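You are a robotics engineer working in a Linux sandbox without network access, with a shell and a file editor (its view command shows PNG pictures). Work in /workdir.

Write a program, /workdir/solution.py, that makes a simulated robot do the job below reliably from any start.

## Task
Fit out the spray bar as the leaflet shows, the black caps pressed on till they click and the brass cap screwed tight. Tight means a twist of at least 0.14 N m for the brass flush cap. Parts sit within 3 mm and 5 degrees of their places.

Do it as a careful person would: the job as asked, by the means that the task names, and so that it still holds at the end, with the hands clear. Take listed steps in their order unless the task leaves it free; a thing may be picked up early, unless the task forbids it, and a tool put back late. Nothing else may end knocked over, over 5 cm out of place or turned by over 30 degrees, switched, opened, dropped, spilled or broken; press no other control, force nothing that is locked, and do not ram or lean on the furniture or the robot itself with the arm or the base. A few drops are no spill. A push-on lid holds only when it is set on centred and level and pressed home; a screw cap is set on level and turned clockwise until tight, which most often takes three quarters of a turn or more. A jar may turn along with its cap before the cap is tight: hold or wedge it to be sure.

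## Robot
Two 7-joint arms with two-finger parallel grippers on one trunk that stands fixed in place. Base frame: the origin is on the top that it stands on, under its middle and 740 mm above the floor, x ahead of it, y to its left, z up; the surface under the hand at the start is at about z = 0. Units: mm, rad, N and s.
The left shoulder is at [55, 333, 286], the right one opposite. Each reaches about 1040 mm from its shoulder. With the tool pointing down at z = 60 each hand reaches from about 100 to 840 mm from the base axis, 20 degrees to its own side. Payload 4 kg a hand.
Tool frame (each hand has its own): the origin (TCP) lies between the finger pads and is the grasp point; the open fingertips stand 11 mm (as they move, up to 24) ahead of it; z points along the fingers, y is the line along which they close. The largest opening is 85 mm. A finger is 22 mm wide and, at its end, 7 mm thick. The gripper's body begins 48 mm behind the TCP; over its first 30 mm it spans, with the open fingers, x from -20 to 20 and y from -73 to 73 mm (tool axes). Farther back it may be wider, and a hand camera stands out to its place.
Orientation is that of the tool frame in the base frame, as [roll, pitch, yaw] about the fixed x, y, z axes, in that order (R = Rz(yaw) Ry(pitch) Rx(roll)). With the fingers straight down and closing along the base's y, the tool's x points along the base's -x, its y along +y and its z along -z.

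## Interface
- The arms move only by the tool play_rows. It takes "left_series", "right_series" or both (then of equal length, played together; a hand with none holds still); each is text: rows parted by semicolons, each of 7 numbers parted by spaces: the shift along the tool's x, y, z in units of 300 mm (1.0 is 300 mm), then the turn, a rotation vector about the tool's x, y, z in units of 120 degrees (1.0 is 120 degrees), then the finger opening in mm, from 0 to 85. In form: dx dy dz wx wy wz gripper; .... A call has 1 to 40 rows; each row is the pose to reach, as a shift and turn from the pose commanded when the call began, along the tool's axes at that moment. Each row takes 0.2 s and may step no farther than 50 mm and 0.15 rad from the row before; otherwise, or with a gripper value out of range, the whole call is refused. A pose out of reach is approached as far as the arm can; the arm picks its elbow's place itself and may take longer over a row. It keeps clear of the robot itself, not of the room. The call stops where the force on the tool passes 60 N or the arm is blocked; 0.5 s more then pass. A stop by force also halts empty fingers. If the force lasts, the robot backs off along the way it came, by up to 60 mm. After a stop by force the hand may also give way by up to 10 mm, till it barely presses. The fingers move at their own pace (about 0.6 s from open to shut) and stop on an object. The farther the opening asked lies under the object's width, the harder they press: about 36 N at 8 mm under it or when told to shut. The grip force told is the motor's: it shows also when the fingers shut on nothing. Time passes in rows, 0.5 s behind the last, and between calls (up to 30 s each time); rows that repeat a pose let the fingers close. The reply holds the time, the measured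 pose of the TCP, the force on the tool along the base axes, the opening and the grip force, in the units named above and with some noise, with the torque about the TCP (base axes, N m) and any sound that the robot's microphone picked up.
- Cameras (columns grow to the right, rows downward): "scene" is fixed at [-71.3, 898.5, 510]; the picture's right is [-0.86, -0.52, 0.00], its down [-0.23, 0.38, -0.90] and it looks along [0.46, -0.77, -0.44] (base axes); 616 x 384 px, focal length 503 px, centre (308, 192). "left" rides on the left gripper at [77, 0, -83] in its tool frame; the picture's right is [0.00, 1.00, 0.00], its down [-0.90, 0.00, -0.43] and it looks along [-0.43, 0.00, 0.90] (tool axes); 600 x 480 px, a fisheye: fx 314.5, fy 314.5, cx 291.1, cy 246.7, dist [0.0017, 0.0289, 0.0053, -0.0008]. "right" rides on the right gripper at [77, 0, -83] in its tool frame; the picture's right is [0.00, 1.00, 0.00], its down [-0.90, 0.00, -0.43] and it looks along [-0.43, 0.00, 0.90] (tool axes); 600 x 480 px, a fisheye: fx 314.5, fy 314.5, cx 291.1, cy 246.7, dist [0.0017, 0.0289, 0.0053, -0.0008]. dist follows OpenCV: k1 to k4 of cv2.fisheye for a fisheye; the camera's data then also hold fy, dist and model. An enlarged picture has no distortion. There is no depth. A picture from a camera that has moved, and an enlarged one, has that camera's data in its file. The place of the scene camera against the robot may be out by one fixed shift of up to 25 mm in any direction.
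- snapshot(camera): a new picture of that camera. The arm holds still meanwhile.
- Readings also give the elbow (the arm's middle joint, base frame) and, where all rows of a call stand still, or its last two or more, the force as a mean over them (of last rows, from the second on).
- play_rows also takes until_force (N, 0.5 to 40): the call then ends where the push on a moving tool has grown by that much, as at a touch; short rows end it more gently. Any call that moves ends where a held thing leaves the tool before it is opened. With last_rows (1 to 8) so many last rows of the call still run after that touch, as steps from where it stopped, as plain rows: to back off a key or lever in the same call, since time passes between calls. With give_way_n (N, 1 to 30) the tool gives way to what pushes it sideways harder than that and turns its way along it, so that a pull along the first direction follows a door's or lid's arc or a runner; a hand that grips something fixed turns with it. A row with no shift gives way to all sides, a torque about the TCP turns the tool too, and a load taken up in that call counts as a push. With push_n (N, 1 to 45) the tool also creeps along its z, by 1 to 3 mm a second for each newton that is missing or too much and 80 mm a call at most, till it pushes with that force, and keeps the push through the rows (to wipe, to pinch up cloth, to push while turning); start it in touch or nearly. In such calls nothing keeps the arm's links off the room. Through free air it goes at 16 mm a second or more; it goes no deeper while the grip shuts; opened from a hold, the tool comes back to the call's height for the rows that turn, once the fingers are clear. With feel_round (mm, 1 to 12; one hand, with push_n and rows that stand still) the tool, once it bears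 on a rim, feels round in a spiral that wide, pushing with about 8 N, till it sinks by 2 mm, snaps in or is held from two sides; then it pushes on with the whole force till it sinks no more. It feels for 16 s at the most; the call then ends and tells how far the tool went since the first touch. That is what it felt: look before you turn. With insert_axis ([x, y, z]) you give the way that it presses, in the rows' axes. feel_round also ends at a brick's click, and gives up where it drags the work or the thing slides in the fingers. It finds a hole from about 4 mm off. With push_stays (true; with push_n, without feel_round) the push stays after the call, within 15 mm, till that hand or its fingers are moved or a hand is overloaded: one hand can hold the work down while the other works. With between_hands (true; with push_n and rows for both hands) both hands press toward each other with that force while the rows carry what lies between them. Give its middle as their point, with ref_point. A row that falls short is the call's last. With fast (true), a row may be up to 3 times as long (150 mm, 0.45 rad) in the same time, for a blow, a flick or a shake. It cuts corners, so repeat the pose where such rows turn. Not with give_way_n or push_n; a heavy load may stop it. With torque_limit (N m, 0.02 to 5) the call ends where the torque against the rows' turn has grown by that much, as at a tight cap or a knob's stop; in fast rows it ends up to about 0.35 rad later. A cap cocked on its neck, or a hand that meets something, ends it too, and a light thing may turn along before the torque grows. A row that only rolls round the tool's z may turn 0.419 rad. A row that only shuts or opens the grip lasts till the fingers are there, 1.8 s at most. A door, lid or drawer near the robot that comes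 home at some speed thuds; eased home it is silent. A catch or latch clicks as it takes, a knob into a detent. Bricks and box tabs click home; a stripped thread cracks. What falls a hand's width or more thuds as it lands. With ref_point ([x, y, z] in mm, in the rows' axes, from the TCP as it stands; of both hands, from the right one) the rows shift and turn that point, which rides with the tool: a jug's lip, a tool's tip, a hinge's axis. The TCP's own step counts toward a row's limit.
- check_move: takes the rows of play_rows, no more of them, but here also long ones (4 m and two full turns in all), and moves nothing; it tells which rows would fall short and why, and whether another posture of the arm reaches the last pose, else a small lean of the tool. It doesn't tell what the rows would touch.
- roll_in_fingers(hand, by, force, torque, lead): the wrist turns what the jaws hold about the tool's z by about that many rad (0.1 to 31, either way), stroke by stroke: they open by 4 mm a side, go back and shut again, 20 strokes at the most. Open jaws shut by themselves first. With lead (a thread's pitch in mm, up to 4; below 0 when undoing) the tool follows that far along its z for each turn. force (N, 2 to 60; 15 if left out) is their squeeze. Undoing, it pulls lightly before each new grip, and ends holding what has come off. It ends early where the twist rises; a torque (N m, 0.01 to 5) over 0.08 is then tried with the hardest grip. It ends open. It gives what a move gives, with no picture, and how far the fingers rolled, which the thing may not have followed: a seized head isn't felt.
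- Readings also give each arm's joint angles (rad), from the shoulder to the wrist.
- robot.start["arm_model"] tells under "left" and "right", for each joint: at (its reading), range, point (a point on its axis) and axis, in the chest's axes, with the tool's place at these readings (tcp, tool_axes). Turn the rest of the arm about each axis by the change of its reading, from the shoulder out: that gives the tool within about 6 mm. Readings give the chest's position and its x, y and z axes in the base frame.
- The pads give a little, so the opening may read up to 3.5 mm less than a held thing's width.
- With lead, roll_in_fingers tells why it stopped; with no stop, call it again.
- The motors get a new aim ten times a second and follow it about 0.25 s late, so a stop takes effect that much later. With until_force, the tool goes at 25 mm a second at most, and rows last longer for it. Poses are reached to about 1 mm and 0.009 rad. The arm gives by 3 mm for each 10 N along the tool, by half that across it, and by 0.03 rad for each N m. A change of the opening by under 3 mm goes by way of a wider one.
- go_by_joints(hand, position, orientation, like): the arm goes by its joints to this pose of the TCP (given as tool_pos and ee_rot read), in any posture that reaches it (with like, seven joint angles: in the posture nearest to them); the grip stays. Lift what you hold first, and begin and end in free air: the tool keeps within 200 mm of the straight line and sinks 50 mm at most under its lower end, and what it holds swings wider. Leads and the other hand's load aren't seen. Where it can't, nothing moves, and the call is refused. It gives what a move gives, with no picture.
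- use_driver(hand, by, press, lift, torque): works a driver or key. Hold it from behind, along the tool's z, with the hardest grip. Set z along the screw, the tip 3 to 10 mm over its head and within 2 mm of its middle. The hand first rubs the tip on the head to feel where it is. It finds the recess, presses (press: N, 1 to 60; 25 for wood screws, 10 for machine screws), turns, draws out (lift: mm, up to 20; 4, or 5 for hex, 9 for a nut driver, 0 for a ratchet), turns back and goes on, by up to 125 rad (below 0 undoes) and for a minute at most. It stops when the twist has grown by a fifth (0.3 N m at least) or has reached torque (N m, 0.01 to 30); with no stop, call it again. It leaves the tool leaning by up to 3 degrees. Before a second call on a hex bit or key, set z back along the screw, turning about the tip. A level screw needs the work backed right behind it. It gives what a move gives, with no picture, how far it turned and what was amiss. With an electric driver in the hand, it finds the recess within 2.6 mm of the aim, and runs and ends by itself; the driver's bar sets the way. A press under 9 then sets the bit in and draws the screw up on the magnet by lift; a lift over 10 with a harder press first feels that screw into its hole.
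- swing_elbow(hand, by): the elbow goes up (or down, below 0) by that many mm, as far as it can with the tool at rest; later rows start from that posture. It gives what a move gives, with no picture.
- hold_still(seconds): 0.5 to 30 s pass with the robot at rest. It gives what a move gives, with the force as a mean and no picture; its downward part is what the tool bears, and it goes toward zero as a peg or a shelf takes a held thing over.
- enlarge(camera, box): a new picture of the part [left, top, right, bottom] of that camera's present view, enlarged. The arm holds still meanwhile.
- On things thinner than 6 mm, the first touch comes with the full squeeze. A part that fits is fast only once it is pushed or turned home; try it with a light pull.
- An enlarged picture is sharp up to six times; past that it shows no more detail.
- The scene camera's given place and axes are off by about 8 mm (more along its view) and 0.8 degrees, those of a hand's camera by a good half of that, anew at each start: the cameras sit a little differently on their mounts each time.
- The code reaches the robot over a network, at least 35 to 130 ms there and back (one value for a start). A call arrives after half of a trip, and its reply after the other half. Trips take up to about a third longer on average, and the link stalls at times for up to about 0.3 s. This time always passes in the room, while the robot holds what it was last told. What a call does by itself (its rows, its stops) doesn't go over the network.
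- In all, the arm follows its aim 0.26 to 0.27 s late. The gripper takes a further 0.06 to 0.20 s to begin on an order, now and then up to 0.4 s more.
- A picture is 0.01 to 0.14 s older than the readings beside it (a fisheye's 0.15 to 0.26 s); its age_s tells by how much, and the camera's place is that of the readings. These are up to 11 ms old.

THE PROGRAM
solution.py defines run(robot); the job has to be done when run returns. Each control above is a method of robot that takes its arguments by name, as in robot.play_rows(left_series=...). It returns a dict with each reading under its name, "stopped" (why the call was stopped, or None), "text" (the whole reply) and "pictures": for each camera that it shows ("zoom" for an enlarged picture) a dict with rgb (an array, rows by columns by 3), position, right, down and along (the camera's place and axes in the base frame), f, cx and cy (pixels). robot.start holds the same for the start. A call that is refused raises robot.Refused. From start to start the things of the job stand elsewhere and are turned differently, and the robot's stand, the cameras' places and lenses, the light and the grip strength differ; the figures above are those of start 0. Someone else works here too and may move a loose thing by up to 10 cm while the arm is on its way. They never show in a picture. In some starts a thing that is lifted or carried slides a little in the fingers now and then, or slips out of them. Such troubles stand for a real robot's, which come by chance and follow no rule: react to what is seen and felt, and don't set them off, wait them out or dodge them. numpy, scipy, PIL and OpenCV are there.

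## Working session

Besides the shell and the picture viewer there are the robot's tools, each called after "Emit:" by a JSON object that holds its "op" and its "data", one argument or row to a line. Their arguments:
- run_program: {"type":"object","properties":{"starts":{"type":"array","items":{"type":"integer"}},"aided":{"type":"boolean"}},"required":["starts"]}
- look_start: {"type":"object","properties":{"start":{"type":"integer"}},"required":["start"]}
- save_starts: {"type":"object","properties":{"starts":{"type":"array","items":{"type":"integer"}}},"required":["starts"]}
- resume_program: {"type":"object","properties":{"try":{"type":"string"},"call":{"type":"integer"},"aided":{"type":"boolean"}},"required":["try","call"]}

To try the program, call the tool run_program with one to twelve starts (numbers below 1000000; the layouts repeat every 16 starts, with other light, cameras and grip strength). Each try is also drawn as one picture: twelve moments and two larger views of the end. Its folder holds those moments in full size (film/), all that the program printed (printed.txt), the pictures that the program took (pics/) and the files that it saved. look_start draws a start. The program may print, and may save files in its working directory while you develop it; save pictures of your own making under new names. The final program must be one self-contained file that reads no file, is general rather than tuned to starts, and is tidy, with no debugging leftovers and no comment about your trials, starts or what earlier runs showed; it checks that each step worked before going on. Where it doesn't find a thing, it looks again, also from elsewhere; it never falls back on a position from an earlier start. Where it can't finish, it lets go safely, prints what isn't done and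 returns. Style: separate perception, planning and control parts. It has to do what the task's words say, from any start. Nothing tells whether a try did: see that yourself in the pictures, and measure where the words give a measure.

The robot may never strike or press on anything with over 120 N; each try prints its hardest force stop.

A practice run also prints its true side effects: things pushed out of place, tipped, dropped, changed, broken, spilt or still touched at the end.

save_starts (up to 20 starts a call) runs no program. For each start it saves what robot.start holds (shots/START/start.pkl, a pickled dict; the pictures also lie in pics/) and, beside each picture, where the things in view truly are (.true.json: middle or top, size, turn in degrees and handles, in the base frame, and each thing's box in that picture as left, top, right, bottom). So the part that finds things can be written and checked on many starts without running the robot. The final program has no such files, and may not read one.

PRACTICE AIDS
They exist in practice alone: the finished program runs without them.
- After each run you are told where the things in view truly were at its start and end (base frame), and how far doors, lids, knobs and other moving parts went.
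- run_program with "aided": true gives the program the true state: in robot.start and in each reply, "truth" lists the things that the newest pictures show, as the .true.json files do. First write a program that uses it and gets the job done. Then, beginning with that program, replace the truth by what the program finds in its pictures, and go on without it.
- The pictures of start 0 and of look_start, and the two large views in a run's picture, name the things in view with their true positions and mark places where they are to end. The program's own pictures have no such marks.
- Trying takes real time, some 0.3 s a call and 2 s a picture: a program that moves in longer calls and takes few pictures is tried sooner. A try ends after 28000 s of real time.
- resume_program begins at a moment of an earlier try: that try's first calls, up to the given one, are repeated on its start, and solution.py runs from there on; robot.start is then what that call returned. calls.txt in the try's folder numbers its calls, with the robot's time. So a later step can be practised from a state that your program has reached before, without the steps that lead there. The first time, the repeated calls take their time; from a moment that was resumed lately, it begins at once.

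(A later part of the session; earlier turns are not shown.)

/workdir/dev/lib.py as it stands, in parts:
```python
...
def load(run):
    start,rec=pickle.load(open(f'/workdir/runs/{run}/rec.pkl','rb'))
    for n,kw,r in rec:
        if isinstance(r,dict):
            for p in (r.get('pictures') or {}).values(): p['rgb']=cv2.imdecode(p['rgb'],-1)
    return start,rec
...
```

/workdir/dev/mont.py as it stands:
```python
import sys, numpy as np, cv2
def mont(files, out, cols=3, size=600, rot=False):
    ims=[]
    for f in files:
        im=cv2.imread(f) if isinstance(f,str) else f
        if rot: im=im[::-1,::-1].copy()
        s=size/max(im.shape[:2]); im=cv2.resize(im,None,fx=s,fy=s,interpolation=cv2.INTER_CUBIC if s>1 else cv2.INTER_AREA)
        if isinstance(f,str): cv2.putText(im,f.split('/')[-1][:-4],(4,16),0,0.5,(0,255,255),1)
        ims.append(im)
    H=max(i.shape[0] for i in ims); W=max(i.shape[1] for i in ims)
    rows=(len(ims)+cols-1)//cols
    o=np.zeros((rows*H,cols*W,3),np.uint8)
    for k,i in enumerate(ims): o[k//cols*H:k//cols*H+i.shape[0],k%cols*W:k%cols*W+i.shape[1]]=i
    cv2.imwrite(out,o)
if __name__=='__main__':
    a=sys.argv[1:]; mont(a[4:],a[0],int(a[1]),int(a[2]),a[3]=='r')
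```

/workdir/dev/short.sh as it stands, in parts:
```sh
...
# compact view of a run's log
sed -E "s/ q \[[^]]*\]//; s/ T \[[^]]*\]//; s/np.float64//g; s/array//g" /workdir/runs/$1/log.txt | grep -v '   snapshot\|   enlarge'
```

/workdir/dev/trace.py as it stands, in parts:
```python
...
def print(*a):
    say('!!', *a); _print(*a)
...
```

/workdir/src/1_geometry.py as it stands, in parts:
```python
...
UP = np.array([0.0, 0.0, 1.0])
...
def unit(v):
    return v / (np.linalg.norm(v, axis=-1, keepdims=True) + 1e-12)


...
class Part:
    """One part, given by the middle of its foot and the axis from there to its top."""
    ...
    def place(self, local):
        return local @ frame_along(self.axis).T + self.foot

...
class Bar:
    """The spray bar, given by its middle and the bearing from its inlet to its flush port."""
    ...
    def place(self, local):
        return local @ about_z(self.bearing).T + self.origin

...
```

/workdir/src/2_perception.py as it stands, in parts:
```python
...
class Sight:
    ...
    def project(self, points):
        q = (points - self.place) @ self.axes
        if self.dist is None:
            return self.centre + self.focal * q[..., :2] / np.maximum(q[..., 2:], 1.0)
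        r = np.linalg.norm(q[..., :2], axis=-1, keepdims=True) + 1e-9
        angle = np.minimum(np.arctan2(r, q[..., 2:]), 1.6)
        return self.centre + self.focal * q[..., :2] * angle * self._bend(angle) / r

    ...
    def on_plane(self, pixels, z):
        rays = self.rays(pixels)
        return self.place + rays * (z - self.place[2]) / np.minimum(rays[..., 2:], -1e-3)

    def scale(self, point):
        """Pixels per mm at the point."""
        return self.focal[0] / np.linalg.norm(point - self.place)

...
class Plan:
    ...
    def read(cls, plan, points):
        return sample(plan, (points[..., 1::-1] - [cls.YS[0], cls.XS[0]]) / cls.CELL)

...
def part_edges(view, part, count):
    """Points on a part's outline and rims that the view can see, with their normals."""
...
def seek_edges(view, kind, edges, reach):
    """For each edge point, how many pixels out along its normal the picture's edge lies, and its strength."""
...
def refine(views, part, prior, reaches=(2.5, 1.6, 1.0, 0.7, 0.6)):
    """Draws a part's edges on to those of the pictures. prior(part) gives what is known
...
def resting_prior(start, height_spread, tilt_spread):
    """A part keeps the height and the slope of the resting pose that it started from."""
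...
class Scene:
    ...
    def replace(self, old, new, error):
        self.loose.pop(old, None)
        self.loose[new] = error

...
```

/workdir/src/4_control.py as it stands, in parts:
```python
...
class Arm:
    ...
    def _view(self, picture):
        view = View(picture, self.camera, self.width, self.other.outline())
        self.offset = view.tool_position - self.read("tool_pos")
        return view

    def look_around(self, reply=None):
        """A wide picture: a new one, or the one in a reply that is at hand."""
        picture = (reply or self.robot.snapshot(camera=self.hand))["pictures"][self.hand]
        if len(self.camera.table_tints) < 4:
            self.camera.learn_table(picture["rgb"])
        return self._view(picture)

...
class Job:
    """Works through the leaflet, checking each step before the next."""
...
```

```bash
cd /workdir && n=$(grep -n 'examine (red tip\[ *60' runs/010_start8/log.txt | head -1 | cut -d: -f1); sed -n "$n,+75p" runs/010_start8/log.txt | sed -E "s/ T \[[^]]*\]//; s/np.float64//g; s/array//g" | cut -c1-330; ls runs/010_start8/pics | tail -5
```

```text
> examine (red tip[ 602.6 -143.4    0. ][0. 0. 1.], 'right')
187   t=244.1 play r 13  [ 601.6 -242.4  134.2] [-90.5  12.2   0. ] F [-0.1, 0.2, -0.1] w 50.2 0.0 q [-0.2  0.8 -0.5  1.4  0.1  1.   1.4] 
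188     snapshot {'camera': 'right'}
190   t=248.1 play r 13  [ 269.2 -611.6  340.3] [-118.5   -0.1    0.2] F [0.4, -0.2, -0.2] w 85.1 0.2 q [-1.1  0.1 -0.2  1.6  0.   1.4  2. ] 
191     snapshot {'camera': 'right'}
193   t=250.5 play r 7  [ 269.7 -367.1  344.4] [-118.6    0.     0. ] F [0.1, -0.4, 0.3] w 85.1 0.0 q [-0.9 -0.3 -0.5  1.9 -0.1  1.5  1.5] 
194     snapshot {'camera': 'right'}
196   t=252.9 play r 7  [ 270.8 -130.9  340. ] [-118.7    0.     0. ] F [-0.8, 0.1, 0.4] w 85.1 0.0 q [-1.  -0.4 -1.3  1.8 -0.3  1.5  0.8] 
197     snapshot {'camera': 'right'}
199   t=255.7 play r 9  [ 372.8 -447.4  378.9] [-90.1   0.2  -0. ] F [-0.2, 1.0, 0.4] w 85.1 0.0 q [-0.9  0.1 -0.6  1.6  0.   1.5  1.9] 
201   t=257.8 play l 6  [271.8 610.4 338.5] [118.8   0.3  -0.1] F [0.1, -0.2, 0.4] w 85.1 0.1 q [-0.4  0.1  0.6  1.7 -0.1  1.4  2.1] 
202     snapshot {'camera': 'left'}
204   t=260.2 play l 7  [267.  367.2 338.4] [118.7  -0.2   0.1] F [0.0, 0.1, 0.2] w 85.1 0.0 q [-0.1 -0.2  0.   2.   0.   1.4  1.2] 
205     snapshot {'camera': 'left'}
207   t=262.7 play l 7  [270.8 131.8 342.9] [118.4  -0.3   0.1] F [-0.1, 0.3, 0.5] w 85.1 0.1 q [ 0.2 -0.  -0.6  1.8 -0.   1.4  0.4] 
208     snapshot {'camera': 'left'}
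      find_leaflet [496.   100.    -1.54] 0.9s
      find_far_edge [741.88 107.6   -1.57] 0.7s
      find_racks [([ 430.  , -212.5 ,    1.57]), ([433.  , 379.5 ,   1.57])] 1.5s
< survey ([[-53.0, 728.0], [743.0, 728.0], [-55.0, -568.0], [741.0, -568.0]], [('black cap', 124, 269), ('black cap', 165, -227), ('black cap', 189, 89), ('black cap', 237, 190), ('black cap', 353, -74), ('blue tip', 345, -366), ('brass cap', 185, 27), ('brass cap', 266, 94), ('red tip', 377, -415), ('red tip', 603, -143), ('str
> examine (blue tip[ 345.2 -366.2    0. ][0. 0. 1.], 'right')
210   t=271.8 play l 9  [369.8 445.  377.6] [90.1  0.2 -0.1] F [0.4, 0.3, 1.0] w 85.1 0.1 q [-0.1  0.   0.3  1.6 -0.   1.5  1.9] 
212   t=274.1 play r 7  [ 345.  -436.1  154.4] [-90.1   0.1  -0. ] F [1.1, -0.4, -0.3] w 50.1 0.0 q [-0.9  0.3 -0.6  2.2  0.2  0.8  1.7] 
213     snapshot {'camera': 'right'}
214     enlarge {'camera': 'right', 'box': [234, 56, 353, 175]}
      locate Fit(part=blue tip[ 345.7 -368.8   -4. ][ 0. -0.  1.], quality=0.9673724174499512) 0.1s
< plan ('right', Grasp(hand='right', pose=[ 345.7 -368.8   31. ][-90.   0.   0.], held=blue tip[ 0.  0. 35.][-0.  0. -1.], width=13.0, opening=27.0), Placing(pose=[315.2 150.  102.2][270.  -0.   0.], port=1)) 0.2s
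216   t=277.1 play r 4  [ 345.  -369.6   65.4] [-90.1   0.2  -0. ] F [-0.8, 0.1, 0.0] w 26.9 0.1 q [-0.5  0.5 -0.4  2.3  0.5  0.4  1.2] 
217     enlarge {'camera': 'right', 'box': [226, 201, 364, 339]}
      locate Fit(part=blue tip[ 345.8 -368.3   -0. ][ 0. -0.  1.], quality=0.8447977900505066) 0.2s
< plan ('right', Grasp(hand='right', pose=[ 345.8 -368.3   35. ][-90.   0.   0.], held=blue tip[ 0.  0. 35.][-0.  0. -1.], width=13.0, opening=27.0), Placing(pose=[315.2 149.9 102.2][270.  -0.   0.], port=1)) 0.3s
219   t=278.9 play r 2  [ 345.4 -368.7   70.8] [-90.1  -0.4  -0. ] F [0.7, 0.3, 0.3] w 26.9 0.1 q [-0.5  0.5 -0.4  2.3  0.5  0.4  1.2] 
220     enlarge {'camera': 'right', 'box': [226, 199, 363, 336]}
      locate Fit(part=blue tip[ 346.1 -368.5   -0. ][ 0. -0.  1.], quality=0.867633581161499) 0.3s
221   t=281.6 play r 8 {'until_force': 5} [ 343.8 -368.1   34.1] [-90.1   0.2   0. ] F [-0.1, 0.2, -0.4] w 26.9 0.0 q [-0.4  0.6 -0.3  2.4  0.6  0.3  1.1] 
222   t=282.9 play r 1  [ 343.8 -368.1   34.2] [-90.1   0.2   0. ] F [0.8, 0.1, 0.5] w 13.5 26.0 q [-0.4  0.6 -0.3  2.4  0.6  0.3  1.1] 
223   t=284.4 play r 4  [ 343.8 -367.    84.9] [-90.1   0.2   0. ] F [-0.1, -0.2, -0.7] w 13.5 25.5 q [-0.5  0.4 -0.5  2.3  0.4  0.5  1.3] 
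225   t=288.9 play r 18  [312.7 150.6 117.1] [-90.    0.3   0.1] F [-0.3, -0.4, -0.3] w 13.5 26.2 q [ 0.8  0.8 -0.5  1.4  0.4  1.   0.2] 
226     enlarge {'camera': 'right', 'box': [220, 245, 370, 395]}
      fit_held_part q 0.96 shift [-2.49 -0.36  1.95] tilt [ 0.02 -0.    0.  ] 0.1s
> seat (blue tip[-1.3 -0.  33.7][ 0. -0. -1.], Placing(pose=[315.2 150.8 100.8][270.   0.   0.], port=1), ([315.18, 149.92,  63.4 ]), ([ 0.23,  0.42, -0.19]))
227   t=290.2 play r 2 {'until_force': 5} [316.8 149.  110.2] [-90.    0.2   0.1] F [-0.3, -0.1, -0.3] w 13.5 25.7 q [ 0.8  0.8 -0.5  1.4  0.4  1.   0.2] 
228   t=291.2 play r 1 {'until_force': 5} [314.2 150.4 109.2] [-90.2   0.2  -0.1] F [-1.7, 0.8, 0.5] w 13.5 25.8 q [ 0.8  0.8 -0.5  1.4  0.4  1.   0.2] 
229   t=292.1 play r 1 {'until_force': 5} [315.4 151.3 110.1] [-90.5   0.2  -0.4] F [0.0, 0.0, 0.4] w 13.5 26.0 q [ 0.8  0.8 -0.5  1.4  0.4  1.   0.2] 
230   t=293.8 play r 5 {'until_force': 9} [314.7 150.5 100.7] [-90.    0.2   0.1] F [-0.5, -0.8, 4.0] w 13.5 25.7 q [ 0.8  0.8 -0.5  1.4  0.4  1.   0.2] 
  LETGO right blue tip 1 foot-port [-0.2 -0.2 66.8] F [-0.5 -0.8  4. ] yaw -90 lean 0
231   t=295.4 play r 1  [314.9 150.6  98.6] [-90.    0.2   0.1] F [0.5, -0.1, 0.9] w 22.1 0.1 q [ 0.8  0.8 -0.5  1.4  0.4  1.   0.2] 
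232   t=296.7 play r 3  [314.8 149.7 149. ] [-90.    0.2   0.1] F [-0.8, -0.4, 1.5] w 22.1 0.2 q [ 0.8  0.7 -0.5  1.4  0.4  1.1  0.2] 
233     enlarge {'camera': 'right', 'box': [230, 194, 358, 322]}
      fit_on_port Fit(part=blue tip[315.1 149.9  66.3][-0.01  0.01  1.  ], quality=0.7749422192573547) 0.1s
> examine (red tip[ 377.  -416.8    0. ][0. 0. 1.], 'right')
235   t=301.0 play r 16  [ 377.8 -486.9  154.5] [-89.8  -0.2   0.2] F [0.6, -0.3, 0.3] w 49.9 0.0 q [-0.8  0.4 -0.5  2.   0.2  0.8  1.8] 
236     snapshot {'camera': 'right'}
237     enlarge {'camera': 'right', 'box': [233, 52, 352, 171]}
      locate Fit(part=red tip[ 377.9 -417.9   -3.7][ 0. -0.  1.], quality=0.9513958096504211) 0.1s
< plan ('right', Grasp(hand='right', pose=[ 377.9 -418.    31.4][-90.   0.   0.], held=red tip[ 0.  0. 35.][-0.  0. -1.], width=13.0, opening=27.0), Placing(pose=[314.9  11.9 102.2][270.  -0.   0.], port=4)) 0.2s
239   t=303.8 play r 4  [ 378.  -418.5   67.4] [-89.8  -0.2   0.1] F [-0.4, 0.3, 0.8] w 26.8 0.0 q [-0.5  0.5 -0.3  2.2  0.4  0.5  1.5] 
240     enlarge {'camera': 'right', 'box': [225, 201, 362, 337]}
      locate Fit(part=red tip[ 378.1 -418.3   -0. ][0. 0. 1.], quality=0.8943971991539001) 0.2s
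241   t=306.4 play r 8 {'until_force': 5} [ 378.9 -418.5   35.4] [-89.8   0.2   0. ] F [0.2, -0.6, -0.6] w 26.8 0.1 q [-0.5  0.6 -0.3  2.2  0.4  0.4  1.4] 
242   t=307.7 play r 1  [ 379.  -418.5   35.2] [-89.8   0.2   0. ] F [-0.5, -0.3, 0.3] w 13.3 26.3 q [-0.5  0.6 -0.3  2.2  0.4  0.4  1.4] 
243   t=309.2 play r 4  [ 378.  -418.6   86.1] [-89.8   0.2   0. ] F [-0.3, 0.3, -0.1] w 13.3 25.8 q [-0.6  0.5 -0.4  2.2  0.3  0.5  1.5] 
245   t=312.4 play r 12  [314.1  11.9 119.3] [-89.9   0.4  -0.1] F [-0.5, 0.5, -0.4] w 13.3 25.6 q [ 0.6  0.6 -0.4  1.8  0.3  0.8  0.3] 
246     enlarge {'camera': 'right', 'box': [220, 241, 369, 391]}
      fit_held_part q 0.99 shift [-2.12 -0.33  2.16] tilt [0.02 0.   0.  ] 0.1s
> seat (red tip[-0.2 -0.  34.7][ 0.  0. -1.], Placing(pose=[314.9  12.1 102. ][270.   0.   0.], port=4), ([314.89,  11.92,  63.4 ]), ([ 0.04,  0.14, -0.38]))
247   t=313.8 play r 2 {'until_force': 5} [315.8  11.6 110.6] [-90.4  -0.1  -0. ] F [1.0, 0.6, 1.0] w 13.3 25.7 q [ 0.6  0.6 -0.4  1.8  0.3  0.8  0.3] 
248   t=314.7 play r 1 {'until_force': 5} [314.7  12.1 110.5] [-89.9   0.5  -0. ] F [-0.1, -0.7, 0.4] w 13.3 25.5 q [ 0.6  0.6 -0.4  1.9  0.3  0.8  0.3] 
249   t=316.3 play r 5 {'until_force': 9} [314.6  11.8 101.5] [-90.4   0.    0. ] F [-1.2, -1.2, 6.5] w 13.3 25.6 q [ 0.6  0.6 -0.4  1.9  0.3  0.8  0.3] 
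  LETGO right red tip 4 foot-port [-0.2 -0.2 66.4] F [-1.2 -1.2  6.5] yaw -90 lean 0
250   t=318.4 play r 1  [314.4  11.7 101.5] [-90.4  -0.1   0. ] F [-0.9, 1.1, -0.2] w 21.9 0.0 q [ 0.6  0.6 -0.4  1.9  0.3  0.8  0.3] 
251   t=319.7 play r 3  [312.9  11.8 149.3] [-90.4   0.    0. ] F [0.7, -0.2, -0.4] w 21.9 0.0 q [ 0.6  0.5 -0.5  1.8  0.3  0.9  0.4] 
252     enlarge {'camera': 'right', 'box': [234, 193, 362, 321]}
      fit_on_port Fit(part=red tip[314.8  11.9  65.9][-0.01 -0.    1.  ], quality=0.7679747343063354) 0.1s
> examine (red tip[ 602.6 -143.4    0. ][0. 0. 1.], 'right')
254   t=322.9 play r 10  [ 605.3 -240.1  134.8] [-90.2  12.   -0.2] F [1.0, -0.2, -1.0] w 50.3 0.1 q [-0.2  0.8 -0.5  1.4  0.2  1.   1.3] 
478_left.png
479_zoom.json
479_zoom.png
483_left.json
483_left.png
```

```bash
cd /workdir && n=$(grep -n 'LETGO left yellow' runs/010_start8/log.txt | head -1 | cut -d: -f1); sed -n "$((n+4)),+72p" runs/010_start8/log.txt | sed -E "s/ T \[[^]]*\]//; s/np.float64//g; s/array//g; s/ q \[[^]]*\]//" | cut -c1-330
```

```text
      fit_on_port Fit(part=yellow tip[314.2 103.4  65.8][-0.01 -0.01  1.  ], quality=0.8200751543045044) 0.1s
> examine (red tip[ 602.1 -143.7    0. ][0. 0. 1.], 'right')
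296   t=373.4 play l 11  [372.  440.9 379. ] [89.7  0.3 -0.1] F [-0.2, -0.1, -0.3] w 21.9 0.1 
298   t=376.3 play r 10  [ 602.2 -242.2  136.3] [-89.6  12.    0. ] F [0.1, -0.1, -0.6] w 50.0 0.1 
299     snapshot {'camera': 'right'}
300     enlarge {'camera': 'right', 'box': [236, 52, 355, 171]}
      locate Fit(part=red tip[ 603.4 -142.9   -4.5][-0.   -0.01  1.  ], quality=0.9231491684913635) 0.1s
< plan ('right', Grasp(hand='right', pose=[ 605.4 -150.3   33.2][105. -20.   0.], held=red tip[ 5.8  0.  38. ][-0.35 -0.   -0.94], width=13.0, opening=27.0), Placing(pose=[315.3 188.2 104.8][450. -20.   0.], port=0)) 1.2s
302   t=384.4 play r 24  [ 605.2 -152.5   68. ] [105.2 -20.    0.3] F [-0.1, -0.3, 0.3] w 26.6 0.0 
303     enlarge {'camera': 'right', 'box': [221, 175, 362, 315]}
      locate Fit(part=red tip[ 603.8 -144.1   -0. ][ 0. -0.  1.], quality=0.9614132046699524) 0.2s
< plan ('right', Grasp(hand='right', pose=[ 605.7 -151.3   37.2][105. -20.   0.], held=red tip[ 5.7  0.  37.5][-0.34 -0.   -0.94], width=13.0, opening=27.0), Placing(pose=[315.3 188.5 104.4][450. -20.   0.], port=0)) 0.9s
305   t=387.0 play r 2  [ 605.8 -150.5   72. ] [105.4 -19.9  -0.2] F [0.5, -0.3, -0.4] w 26.6 0.1 
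306     enlarge {'camera': 'right', 'box': [224, 170, 367, 312]}
      locate Fit(part=red tip[ 603.4 -144.2   -0. ][ 0. -0.  1.], quality=0.9697207808494568) 0.2s
307   t=389.7 play r 8 {'until_force': 5} [ 606.2 -151.1   38.7] [105.4 -19.9  -0.2] F [-0.6, 1.0, 0.1] w 26.6 0.0 
308   t=390.9 play r 1  [ 606.2 -151.    38.6] [104.9 -19.9  -0.2] F [-0.3, -0.9, 0.8] w 13.1 25.4 
309   t=392.4 play r 4  [ 605.5 -150.6   88.9] [105.3 -20.1   0.1] F [-1.2, 0.7, -0.5] w 13.1 25.5 
311   t=397.9 play r 23  [317.6 189.3 120.8] [ 89.7 -19.8   0. ] F [0.4, 0.0, -0.7] w 13.0 25.5 
312     enlarge {'camera': 'right', 'box': [221, 230, 368, 377]}
      fit_held_part q 0.91 shift [-1.82 -0.38  4.25] tilt [ 0.01 -0.   -0.  ] 0.1s
> seat (red tip[ 5.   0.  42.7][-0.33 -0.   -0.94], Placing(pose=[315.3 189.3 105.7][450. -20.   0.], port=0), ([315.27, 195.92,  63.4 ]), ([ 0.17,  0.59, -0.16]))
313   t=399.0 play r 1 {'until_force': 5} [314.5 185.8 117.2] [ 89.7 -19.2  -0. ] F [0.3, -0.1, -0.7] w 13.0 26.0 
314   t=400.0 play r 1 {'until_force': 5} [315.6 186.8 118.8] [ 90.2 -19.3  -0.1] F [0.0, 0.2, 1.0] w 13.0 26.3 
315   t=400.8 play r 1 {'until_force': 5} [315.1 186.3 117.7] [ 89.7 -19.3  -0.1] F [0.0, -0.5, -0.1] w 13.0 26.3 
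316   t=402.5 play r 5 {'until_force': 9} [315.4 186.6 112.7] [ 89.7 -19.1  -0.1] F [0.4, 0.3, 8.7] w 13.0 25.5 
  LETGO right red tip 0 foot-port [ 0.4  0.5 70.6] F [0.4 0.3 8.7] yaw 90 lean -19
317   t=404.1 play r 1  [315.3 186.4 112.6] [ 89.7 -19.   -0.1] F [-0.4, -0.3, 0.0] w 22.0 0.1 
318   t=405.4 play r 3  [315.2 184.9 157.4] [ 89.7 -19.1  -0.1] F [0.6, 0.1, 0.3] w 22.0 0.2 
319     enlarge {'camera': 'right', 'box': [230, 159, 358, 287]}
      fit_on_port Fit(part=red tip[315.2 195.9  65.6][-0.02  0.    1.  ], quality=0.0) 0.1s
!! Trying again: the red tip does not sit on port 1
320   t=406.7 play r 1  [315.3 184.8 157.1] [ 89.7 -19.   -0.1] F [0.1, 0.3, -0.5] w 30.2 0.1 
321   t=408.0 play r 3  [313.5 186.2 230.4] [ 89.7 -19.1  -0.2] F [-0.4, 0.4, -0.8] w 30.2 0.1 
322     snapshot {'camera': 'right'}
> examine (red tip[315.2 195.9  65.6][-0.02  0.    1.  ], 'left')
324   t=414.0 play r 23  [ 370.6 -394.   370.4] [-104.    -1.9   -0.2] F [-0.5, -0.4, 0.8] w 30.2 0.1 
325   t=415.3 play r 3  [ 368.4 -444.8  379.7] [-90.2  -0.1   0.1] F [-0.3, -0.2, -0.9] w 30.2 0.1 
327   t=417.6 play l 7  [314.2 267.2 219.1] [89.7 -0.1  0.1] F [0.3, 0.0, 0.6] w 49.7 0.1 
328     snapshot {'camera': 'left'}
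329     enlarge {'camera': 'left', 'box': [229, 45, 347, 163]}
      locate Fit(part=red tip[327.2 185.4  -0. ][-0.  0.  1.], quality=0.0) 0.4s
!! Trying again: what looked like a red tip is none
330   t=420.3 play l 1  [314.5 267.6 219.3] [89.7 -0.1  0.1] F [0.4, 0.3, 0.2] w 55.9 0.1 
331   t=421.2 play l 1  [315.  267.8 230. ] [89.7  0.   0.1] F [-0.3, 0.5, -0.9] w 55.9 0.1 
332     snapshot {'camera': 'left'}
> examine (red tip[303.8 349.8   0. ][0. 0. 1.], 'left')
334   t=423.7 play l 5  [306.9 420.2 152.1] [89.6 -0.1  0.1] F [0.0, 0.4, -0.6] w 50.0 0.0 
335     snapshot {'camera': 'left'}
336     enlarge {'camera': 'left', 'box': [234, 51, 353, 170]}
      locate Fit(part=red tip[301.6 341.4  12. ][ 0.18  0.95 -0.26], quality=0.8536850214004517) 0.2s
< plan ('left', Grasp(hand='left', pose=[306.4 366.2  27.7][79. 10.  0.], held=red tip[22.2  0.  19.9][-1.    0.    0.09], width=13.0, opening=27.0), Placing(pose=[180.  -87.1  27.7][90. 10.  0.], port=None)) 0.4s
338   t=427.0 play l 4  [307.7 366.8  60.3] [79.2 10.1 -0. ] F [0.6, -1.0, 0.2] w 26.8 0.1 
339     enlarge {'camera': 'left', 'box': [223, 188, 364, 329]}
      locate Fit(part=red tip[301.7 340.8  12. ][ 0.19  0.95 -0.26], quality=0.8987218737602234) 0.2s
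340   t=429.6 play l 8 {'until_force': 5} [307.3 364.7  28.9] [78.7  9.6 -0. ] F [0.1, -0.1, -0.7] w 26.8 0.0 
341   t=430.9 play l 1  [307.3 364.7  28.9] [78.7  9.6 -0. ] F [0.1, -0.4, 0.7] w 13.4 25.7 
342   t=432.3 play l 4  [306.  364.7  78.3] [78.7  9.6 -0. ] F [0.1, 0.3, -0.5] w 13.4 26.5 
> put_down 
344   t=436.3 play l 15  [182.6 -89.   81.3] [90.   9.8  0. ] F [0.1, 0.0, 0.3] w 13.4 25.8 
345   t=440.0 play l 14 {'until_force': 3} [180.9 -87.5  28.3] [89.9  9.8  0. ] F [0.4, 0.7, 0.9] w 13.4 26.0 {'stopped': "stopped in row 14 (left hand): the force on the tool changed by as much as was asked; the commanded pose now lies on the row's line, as far along as the tool got", 'stopped in row 14 (left hand)': "the force
  LETGO left red tip 5 foot-port [-133.9  -77.3   11.5] F [0.4 0.7 0.9] yaw 90 lean 10
346   t=441.6 play l 1  [180.9 -87.5  28.3] [89.9  9.8  0. ] F [0.2, 0.5, 0.4] w 24.9 0.1 
347   t=443.1 play l 4  [181.1 -87.2  88.3] [89.9  9.8  0. ] F [-0.2, 0.3, 0.6] w 25.3 0.0 
> examine (red tip[ 180.5 -112.    11.5][ 0.    0.97 -0.26], 'left')
349   t=444.5 play l 3  [179.4 -27.9 147.1] [90.4 -0.1 -0.3] F [-0.2, 0.4, 0.0] w 50.2 0.1 
350     snapshot {'camera': 'left'}
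351     enlarge {'camera': 'left', 'box': [230, 43, 352, 165]}
      locate Fit(part=red tip[ 179.6 -111.6    8.8][ 0.02  0.96 -0.27], quality=0.8859589695930481) 0.1s
!! Trying again: no way to take a red tip
352   t=447.6 play l 1  [179.4 -27.9 147. ] [90.4 -0.2 -0.3] F [0.3, -0.4, -0.3] w 55.7 0.2 
353   t=449.0 play l 4  [180.5 -29.4 229.9] [90.4 -0.1 -0.3] F [0.2, -0.2, 0.7] w 55.7 0.1 
354     snapshot {'camera': 'left'}
```

```bash
cd /workdir && cat >> dev/lib.py <<'EOF'
import re
class Fake:
    Refused=KeyError
    def __init__(s,start): s.start=start
def replay(run):
    """job with mounts from the log, and {call number: View}"""
    start,rec=load(run); job=Job(Fake(start)); V={}
    for a in job.arms.values(): a.look_around(start)
    log=open(f'/workdir/runs/{run}/log.txt').read().split('\n'); h=None
    for l in log:
        m=re.search(r"enlarge \{'camera': '(\w+)'",l)
        if m: h=m.group(1)
        if l.strip().startswith('calibrate'):
            x=[float(v) for v in re.findall(r'-?\d+\.\d*',l.replace('float64',''))]
            job.arms[h].camera.mount=np.array(x[:6])/[1,1,1,1e3,1e3,1e3]; job.scene.bar=job.arms[h].bar=Bar(*x[6:9])
    for i,(n,kw,r) in enumerate(rec):
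        if n=='snapshot': V[i+1]=job.arms[kw['camera']].look_around(r)
        elif n=='enlarge': V[i+1]=job.arms[kw['camera']]._view(r['pictures']['zoom'])
        elif isinstance(r,dict) and 'left_tool_pos' in r: job.arms['left'].readings.update(r)
    return job,V,log
def logged_fits(log,name='locate'):
    n=None
    for l in log:
        m=re.match(r'(\d+) +enlarge',l)
        if m: n=int(m.group(1))
        m=re.search(name+r' Fit\(part=([a-z ]+)\[(.*?)\]\[(.*?)\], quality=([\d.]+)',l)
        if m: yield n,Part(m.group(1),np.array(m.group(2).split(),float),np.array(m.group(3).split(),float)),float(m.group(4))
EOF
cat > dev/t9.py <<'EOF'
from lib import *
# regress radius/height corrections of each profile node from parts standing on the table
data={}
for run in sys.argv[1:]:
    job,V,log=replay(run)
    for n,p,q in logged_fits(log):
        if q<0.6 or p.axis[2]<0.98 or abs(p.foot[2])>5.5: continue
        v=V[n]; p0=Part(p.kind,v.on_plane(v.project(p.middle),p.shape.length/2)*[1,1,0])
        p=refine([v],p0,resting_prior(p0,0.01,0.0005),(2,1,0.6))
        free=refine([v],p,resting_prior(p,5,0.0005),(1,0.6,0.6))
        data.setdefault(p.shape,[]).append((v,p,free.foot[2],np.linalg.norm(v.place-p.middle)))
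for shape,D in data.items():
    nodes=np.unique(np.vstack([shape.profile,shape.rims]),axis=0); A=[];B=[];W=[]
    print(D[0][1].kind,len(D),'free z / dist %',np.array([100*d[2]/d[3] for d in D]).round(1))
    for j,(v,p,_,_) in enumerate(D):
        e=part_edges(v,p,140); sc=v.scale(p.middle); off,st=seek_edges(v,p.kind,e,0.8*sc)
        r=np.hypot(*e.local[:,:2].T); rad=unit(e.local*[1,1,0])
        d=lambda dl:((v.project(p.place(e.local+0.1*dl))-e.pixels)*e.across).sum(1)/0.1/sc
        k=np.linalg.norm((np.c_[r,e.local[:,2]][:,None]-nodes)*[3,1],axis=2).argmin(1)
        a=np.zeros((len(r),2*len(nodes)+2*len(D))); a[np.arange(len(r)),2*k]=d(rad); a[np.arange(len(r)),2*k+1]=d(UP)
        a[:,2*len(nodes)+2*j]=d(np.array([1,0,0])); a[:,2*len(nodes)+2*j+1]=d(np.array([0,1,0]))
        A.append(a);B.append(off/sc);W.append(st)
    A=np.vstack(A);B=np.concatenate(B);W=np.concatenate(W); x=np.zeros(A.shape[1])
    for it in range(10):
        w=np.sqrt(W/(1+((A@x-B)/0.15)**2)); x=np.linalg.lstsq(np.vstack([A*w[:,None],np.diag([0.5,2]*len(nodes)+[0.01]*(2*len(D)))]),np.r_[B*w,np.zeros(A.shape[1])],rcond=None)[0]
    for k,nd in enumerate(nodes): print('   ',nd,'->',(nd+x[2*k:2*k+2]).round(2),int((np.abs(A[:,2*k])>0).sum()))
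EOF
cd dev && python3 t9.py 010_start8
```

```text
strainer 12 free z / dist % [-2.2 -2.  -1.9 -2.  -2.1 -1.7 -1.2 -2.  -1.4 -2.1 -2.2 -2.3]
    [5. 0.] -> [4.81 0.01] 21
    [ 5. 28.] -> [ 5.   27.94] 497
    [ 6. 29.] -> [ 6.03 28.97] 600
    [6.2 1.8] -> [6.12 1.83] 253
    [ 6.2 19. ] -> [ 5.97 19.  ] 11
    [ 9.5 29. ] -> [ 9.22 28.96] 39
    [ 9.6 29. ] -> [ 9.77 28.81] 247
    [10. 19.] -> [ 9.52 19.15] 430
    [10.  28.5] -> [ 9.75 28.4 ] 1137
blue tip 12 free z / dist % [-2.  -3.1 -2.2 -2.8 -2.7 -2.  -2.3 -2.  -2.5 -2.8 -2.1 -2.2]
    [ 1.8 25.7] -> [ 1.74 25.56] 180
    [3.7 0. ] -> [ 3.7 -0. ] 0
    [4.7 1.2] -> [4.7 1.2] 0
    [4.7 6. ] -> [4.7 6. ] 0
    [ 5.  25.7] -> [ 4.96 25.5 ] 552
    [6.5 9. ] -> [6.5 9. ] 0
    [ 6.5 22.5] -> [ 6.33 22.14] 228
    [10.  6.] -> [9.54 6.19] 518
    [10.  9.] -> [9.77 9.33] 1097
```

```bash
cd /workdir && ls && wc -l src/*.py && cat src/1_geometry.py
```

```text
dev
pics
runs
shots
solution.py
src
start0
view
  262 src/1_geometry.py
  818 src/2_perception.py
  451 src/3_planning.py
  610 src/4_control.py
 2141 total
"""Fits out the spray bar: strainers, nozzle tips, black quick caps and the brass flush cap.

The file has four parts: the geometry of the things, perception, planning and control.
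Lengths are in mm and angles in rad, in the base frame unless a name says otherwise.
"""
import heapq
from collections import namedtuple
from functools import cached_property, lru_cache

import cv2
import numpy as np
from scipy.ndimage import binary_fill_holes
from scipy.optimize import least_squares
from scipy.spatial import ConvexHull
from scipy.spatial.transform import Rotation

# ======================================================================================
# Geometry: the parts, the bar, the things around it and the hand
# ======================================================================================

UP = np.array([0.0, 0.0, 1.0])
SIDE = {"left": 1.0, "right": -1.0}


def unit(v):
    return v / (np.linalg.norm(v, axis=-1, keepdims=True) + 1e-12)


def wrap(angle):
    return (angle + np.pi) % (2 * np.pi) - np.pi


def turn(vector):
    return Rotation.from_rotvec(vector).as_matrix()


def about_z(angle):
    c, s = np.cos(angle), np.sin(angle)
    return np.array([[c, -s, 0], [s, c, 0], [0, 0, 1]])


def level(angle):
    """The horizontal unit vector with this bearing."""
    return np.array([np.cos(angle), np.sin(angle), 0.0])


def frame_along(axis):
    """A rotation whose z column is the axis."""
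    x = unit(np.cross([0, 1, 0] if abs(axis[1]) < 0.9 else [1, 0, 0], axis))
    return np.column_stack([x, np.cross(axis, x), axis])


def lathe(profile, count=36):
    """Points on the circles (radius, height) about the z axis."""
    a = np.arange(count) * 2 * np.pi / count
    return np.vstack([np.c_[r * np.cos(a), r * np.sin(a), np.full(count, h)] for r, h in profile])


def corners(xs, ys, zs):
    return np.array([[x, y, z] for x in xs for y in ys for z in zs], float)


class Solid:
    """A convex body, grown by a margin. Its distance is never more than the true one."""

    def __init__(self, vertices, margin=0.0):
        self.vertices = np.asarray(vertices, float)
        self.planes = np.unique(ConvexHull(self.vertices).equations.round(6), axis=0) - [0, 0, 0, margin]
        self.low, self.high = self.vertices.min(0) - margin, self.vertices.max(0) + margin

    def distance(self, points):
        return (points @ self.planes[:, :3].T + self.planes[:, 3]).max(1)


class Shape:
    """A turned part, with heights counted from the end that points down when it is fitted.

    pieces: convex profiles of (radius, height); the first `plain` ones lack the part's colour.
    bores: (radius, from, to). rims: circles that show as edges. bands: (radius, from, to) where
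    the fingers should hold it; by spare_bands it can be turned over but not fitted.
    lying: the slope of its axis and the height of its middle when it lies on its side.
    """

    def __init__(self, pieces, bores, rims, bands, lying, plain=0, spare_bands=()):
        self.pieces = [lathe(p) for p in pieces]
        self.coloured = self.pieces[plain:]
        self.profile = np.array([point for p in pieces for point in p], float)
        self.radius, self.length = self.profile.max(0)
        self.bores, self.rims, self.lying = bores, rims, lying
        self.bands, self.spare_bands = bands, list(spare_bands)

    def contains(self, points):
        r, h = np.hypot(points[..., 0], points[..., 1]), points[..., 2]
        inside = r < np.interp(h, self.profile[:, 1], self.profile[:, 0], left=0, right=0) - 0.2
        for radius, low, high in self.bores:
            inside &= ~((r < radius + 0.2) & (h >= low) & (h <= high))
        return inside


STRAINER = Shape(
    pieces=[[(5.0, 0), (6.2, 1.8), (6.2, 19)], [(10, 19), (10, 28.5), (9.5, 29)]], plain=1,
    bores=[(5.0, 10, 29), (6.0, 28.2, 29)], rims=[(10, 19), (9.6, 29), (6, 29), (5, 28), (5, 0)],
    bands=[(10, 20, 29)], spare_bands=[(6.2, 2, 17)], lying=(0.19, 9.0))
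TIP = Shape(
    pieces=[[(3.7, 0), (4.7, 1.2), (4.7, 6)], [(10, 6), (10, 9)], [(6.5, 9), (6.5, 22.5), (5, 25.7)]],
    bores=[(1.8, 20, 26)], rims=[(10, 6), (10, 9), (5, 25.7), (1.8, 25.7), (3.7, 0)],
    bands=[(6.5, 11, 22.5), (10, 6, 9)], lying=(-0.26, 8.7))
QUICK_CAP = Shape(
    pieces=[[(14.3, 0), (15, 4), (15, 21), (13.5, 26)]],
    bores=[(10.8, 0, 23), (7, 23, 26)], rims=[(13.5, 26), (7, 26), (14.3, 0), (10.8, 0)],
    bands=[(15, 7, 22)], lying=(0.0, 15.0))
FLUSH_CAP = Shape(
    pieces=[[(13, 0), (13.3, 2), (13.3, 19.5), (12.4, 21)]],
    bores=[(8, 0, 17), (9, 0, 1)], rims=[(12.4, 21), (13, 0), (9, 0), (8, 1)],
    bands=[(13.3, 5, 19.5)], lying=(0.0, 13.3))

SHAPES = {"strainer": STRAINER, "red tip": TIP, "blue tip": TIP, "yellow tip": TIP,
          "black cap": QUICK_CAP, "brass cap": FLUSH_CAP}

# The leaflet's steps: which part goes on which port, counted from the inlet.
STEPS = [
    {port: "strainer" for port in range(5)},
    dict(enumerate(["red tip", "blue tip", "yellow tip", "blue tip", "red tip"])),
    {port: "black cap" for port in range(5)},
    {5: "brass cap"},
]
FLUSH_PORT = 5
TIGHT_TWIST = 0.14

# Heights of a part's foot over the table: where it clears what it goes on to, where the close fit
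# begins, when it has been set on, and when it has been pressed or screwed home.
Seat = namedtuple("Seat", "clear entry rest home")
SEATS = {STRAINER: Seat(63.4, 63.4, 44.4, 44.4), TIP: Seat(73.4, 73.4, 67.2, 67.2),
         QUICK_CAP: Seat(93.0, 76.4, 55.3, 54.0), FLUSH_CAP: Seat(66.0, 66.0, 59.0, 54.0)}


class Part:
    """One part, given by the middle of its foot and the axis from there to its top."""

    def __init__(self, kind, foot, axis=UP):
        self.kind, self.shape = kind, SHAPES[kind]
        self.foot, self.axis = np.array(foot, float), unit(np.array(axis, float))

    @property
    def middle(self):
        return self.foot + self.axis * self.shape.length / 2

    def place(self, local):
        return local @ frame_along(self.axis).T + self.foot

    def moved(self, rotation, shift):
        return Part(self.kind, rotation @ self.foot + shift, rotation @ self.axis)

    def lowest(self):
        return self.place(np.vstack(self.shape.pieces))[:, 2].min()

    @cached_property
    def solid(self):
        r = self.shape.radius
        return Solid(self.place(lathe([(r, 0), (r, self.shape.length)], 12)), 0.5)


def resting_poses(kind, spot, bearings):
    """The ways in which a part can rest on the table with its middle over the spot."""
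    shape = SHAPES[kind]
    slope, height = shape.lying
    ways = [(UP, shape.length / 2), (-UP, shape.length / 2)]
    ways += [(level(a) * np.cos(slope) + UP * np.sin(slope), height) for a in bearings]
    return [Part(kind, np.r_[spot[:2], z] - axis * shape.length / 2, axis) for axis, z in ways]


class Bar:
    """The spray bar, given by its middle and the bearing from its inlet to its flush port."""

    PITCH, PORT_TOP = 46.0, 63.4
    PORT_RIMS = [(10.5, -0.5), (10.0, 0), (7.5, 0), (6.5, -1)]

    def __init__(self, x, y, bearing):
        self.origin, self.bearing = np.array([x, y, 0.0]), bearing

    def place(self, local):
        return local @ about_z(self.bearing).T + self.origin

    def port(self, index, z=PORT_TOP):
        return self.place(np.array([(index - 2.5) * self.PITCH, 0, z]))

    def seated(self, kind, index):
        return Part(kind, self.port(index, SEATS[SHAPES[kind]].home))

    @cached_property
    def body(self):
        return Solid(self.place(corners((-138, 138), (-17, 17), (0, 48))))

    @cached_property
    def tube(self):
        return Solid(self.place(corners((-138, 138), (-17, 17), (16, 48))))

    @cached_property
    def inlet(self):
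        return Solid(self.place(corners((-166, -138), (-11, 11), (20, 44))))

    @cached_property
    def feet(self):
        return [Solid(self.place(corners((x - 16, x + 16), (-41, 41), (0, 6)))) for x in (-80, 80)]

    @cached_property
    def ports(self):
        return [Solid(lathe([(14, 48), (14, 53), (10.5, 64)], 12) + self.port(k, 0)) for k in range(6)]


RACK_SIZE = (240.0, 40.0, 24.0)
LEAFLET_WIDTH, LEAFLET_DEPTH = 420.0, 195.0


def rack_solid(x, y, bearing):
    length, width, height = RACK_SIZE
    box = corners((-length / 2, length / 2), (-width / 2, width / 2), (0, height))
    return Solid(box @ about_z(bearing).T + [x, y, 0], 1.5)


def leaflet_solid(x, y, bearing):
    """The leaflet on its stand, from the middle of its front edge; it leans away along its own y."""
    section = [(-2, 0), (125, 268), (150, 268), (LEAFLET_DEPTH, 0)]
    wedge = np.array([[s * LEAFLET_WIDTH / 2, d, z] for s in (-1, 1) for d, z in section])
    return Solid(wedge @ about_z(bearing).T + [x, y, 0], 6.0)


def wall_solid(x, y, bearing):
    """The wall behind the table, from a point of the table's far edge."""
    return Solid(corners((-1500, 1500), (5, 400), (0, 1200)) @ about_z(bearing).T + [x, y, 0])


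SHOULDERS = {hand: np.array([60.0, 330.0 * side, 286.0]) for hand, side in SIDE.items()}
ROBOT_SOLIDS = [Solid(lathe([(48, 0), (48, 130)], 12))] + [
    Solid(lathe([(radius, low), (radius, high)], 12) + shoulder * [1, 1, 0])
    for shoulder in SHOULDERS.values() for radius, low, high in ((48, 0, 200), (62, 200, 350))]

# The hand camera's place and axes (right, down, along) in the tool frame, as drawn.
CAMERA_PLACE = np.array([77.0, 0.0, -82.7])
CAMERA_AXES = np.array([[0, 1, 0], [-0.9028, 0, -0.43], [-0.43, 0, 0.9028]]).T
PAD_HALF_WIDTH, PAD_LENGTH = 11.0, 37.0


def fingertip(opening):
    """How far the fingertips stand ahead of the TCP; they swing on links of 57 mm."""
    return np.sqrt(57.0 ** 2 - (opening / 2 - 5.3) ** 2) - 32.7


def finger_blocks(opening):
    """Pads, finger backs and links of both fingers as sets of eight corners in the tool frame."""
    y, z = opening / 2, fingertip(opening)
    one = [corners((-11, 11), (y, y + 7.5), (z - PAD_LENGTH - 3, z)),
           np.vstack([corners((-8, 8), (y + 7, y + 14), (z - 6,)), corners((-8, 8), (y + 7, y + 17.5), (z - 14,))]),
           corners((-9, 9), (y + 7, y + 18), (z - 40, z - 14)),
           np.vstack([corners((-19, 19), (y - 1, y + 26), (z - 38,)), corners((-19, 19), (y - 4, y + 42), (z - 56,))]),
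           np.vstack([corners((-20, 20), (y - 4, y + 42), (z - 56,)), corners((-20, 20), (5, 72), (-70,))])]
    return one + [block * [1, -1, 1] for block in one]


PALM = corners((-20, 20), (-70, 70), (-100, -48))
HAND_BLOCKS = [PALM, corners((-38, 38), (-42, 42), (-150, -75)), corners((40, 100), (-22, 22), (-135, -72)),
               corners((-62, 78), (-44, 44), (-230, -120)), corners((-46, 46), (-46, 46), (-355, -230))]
```

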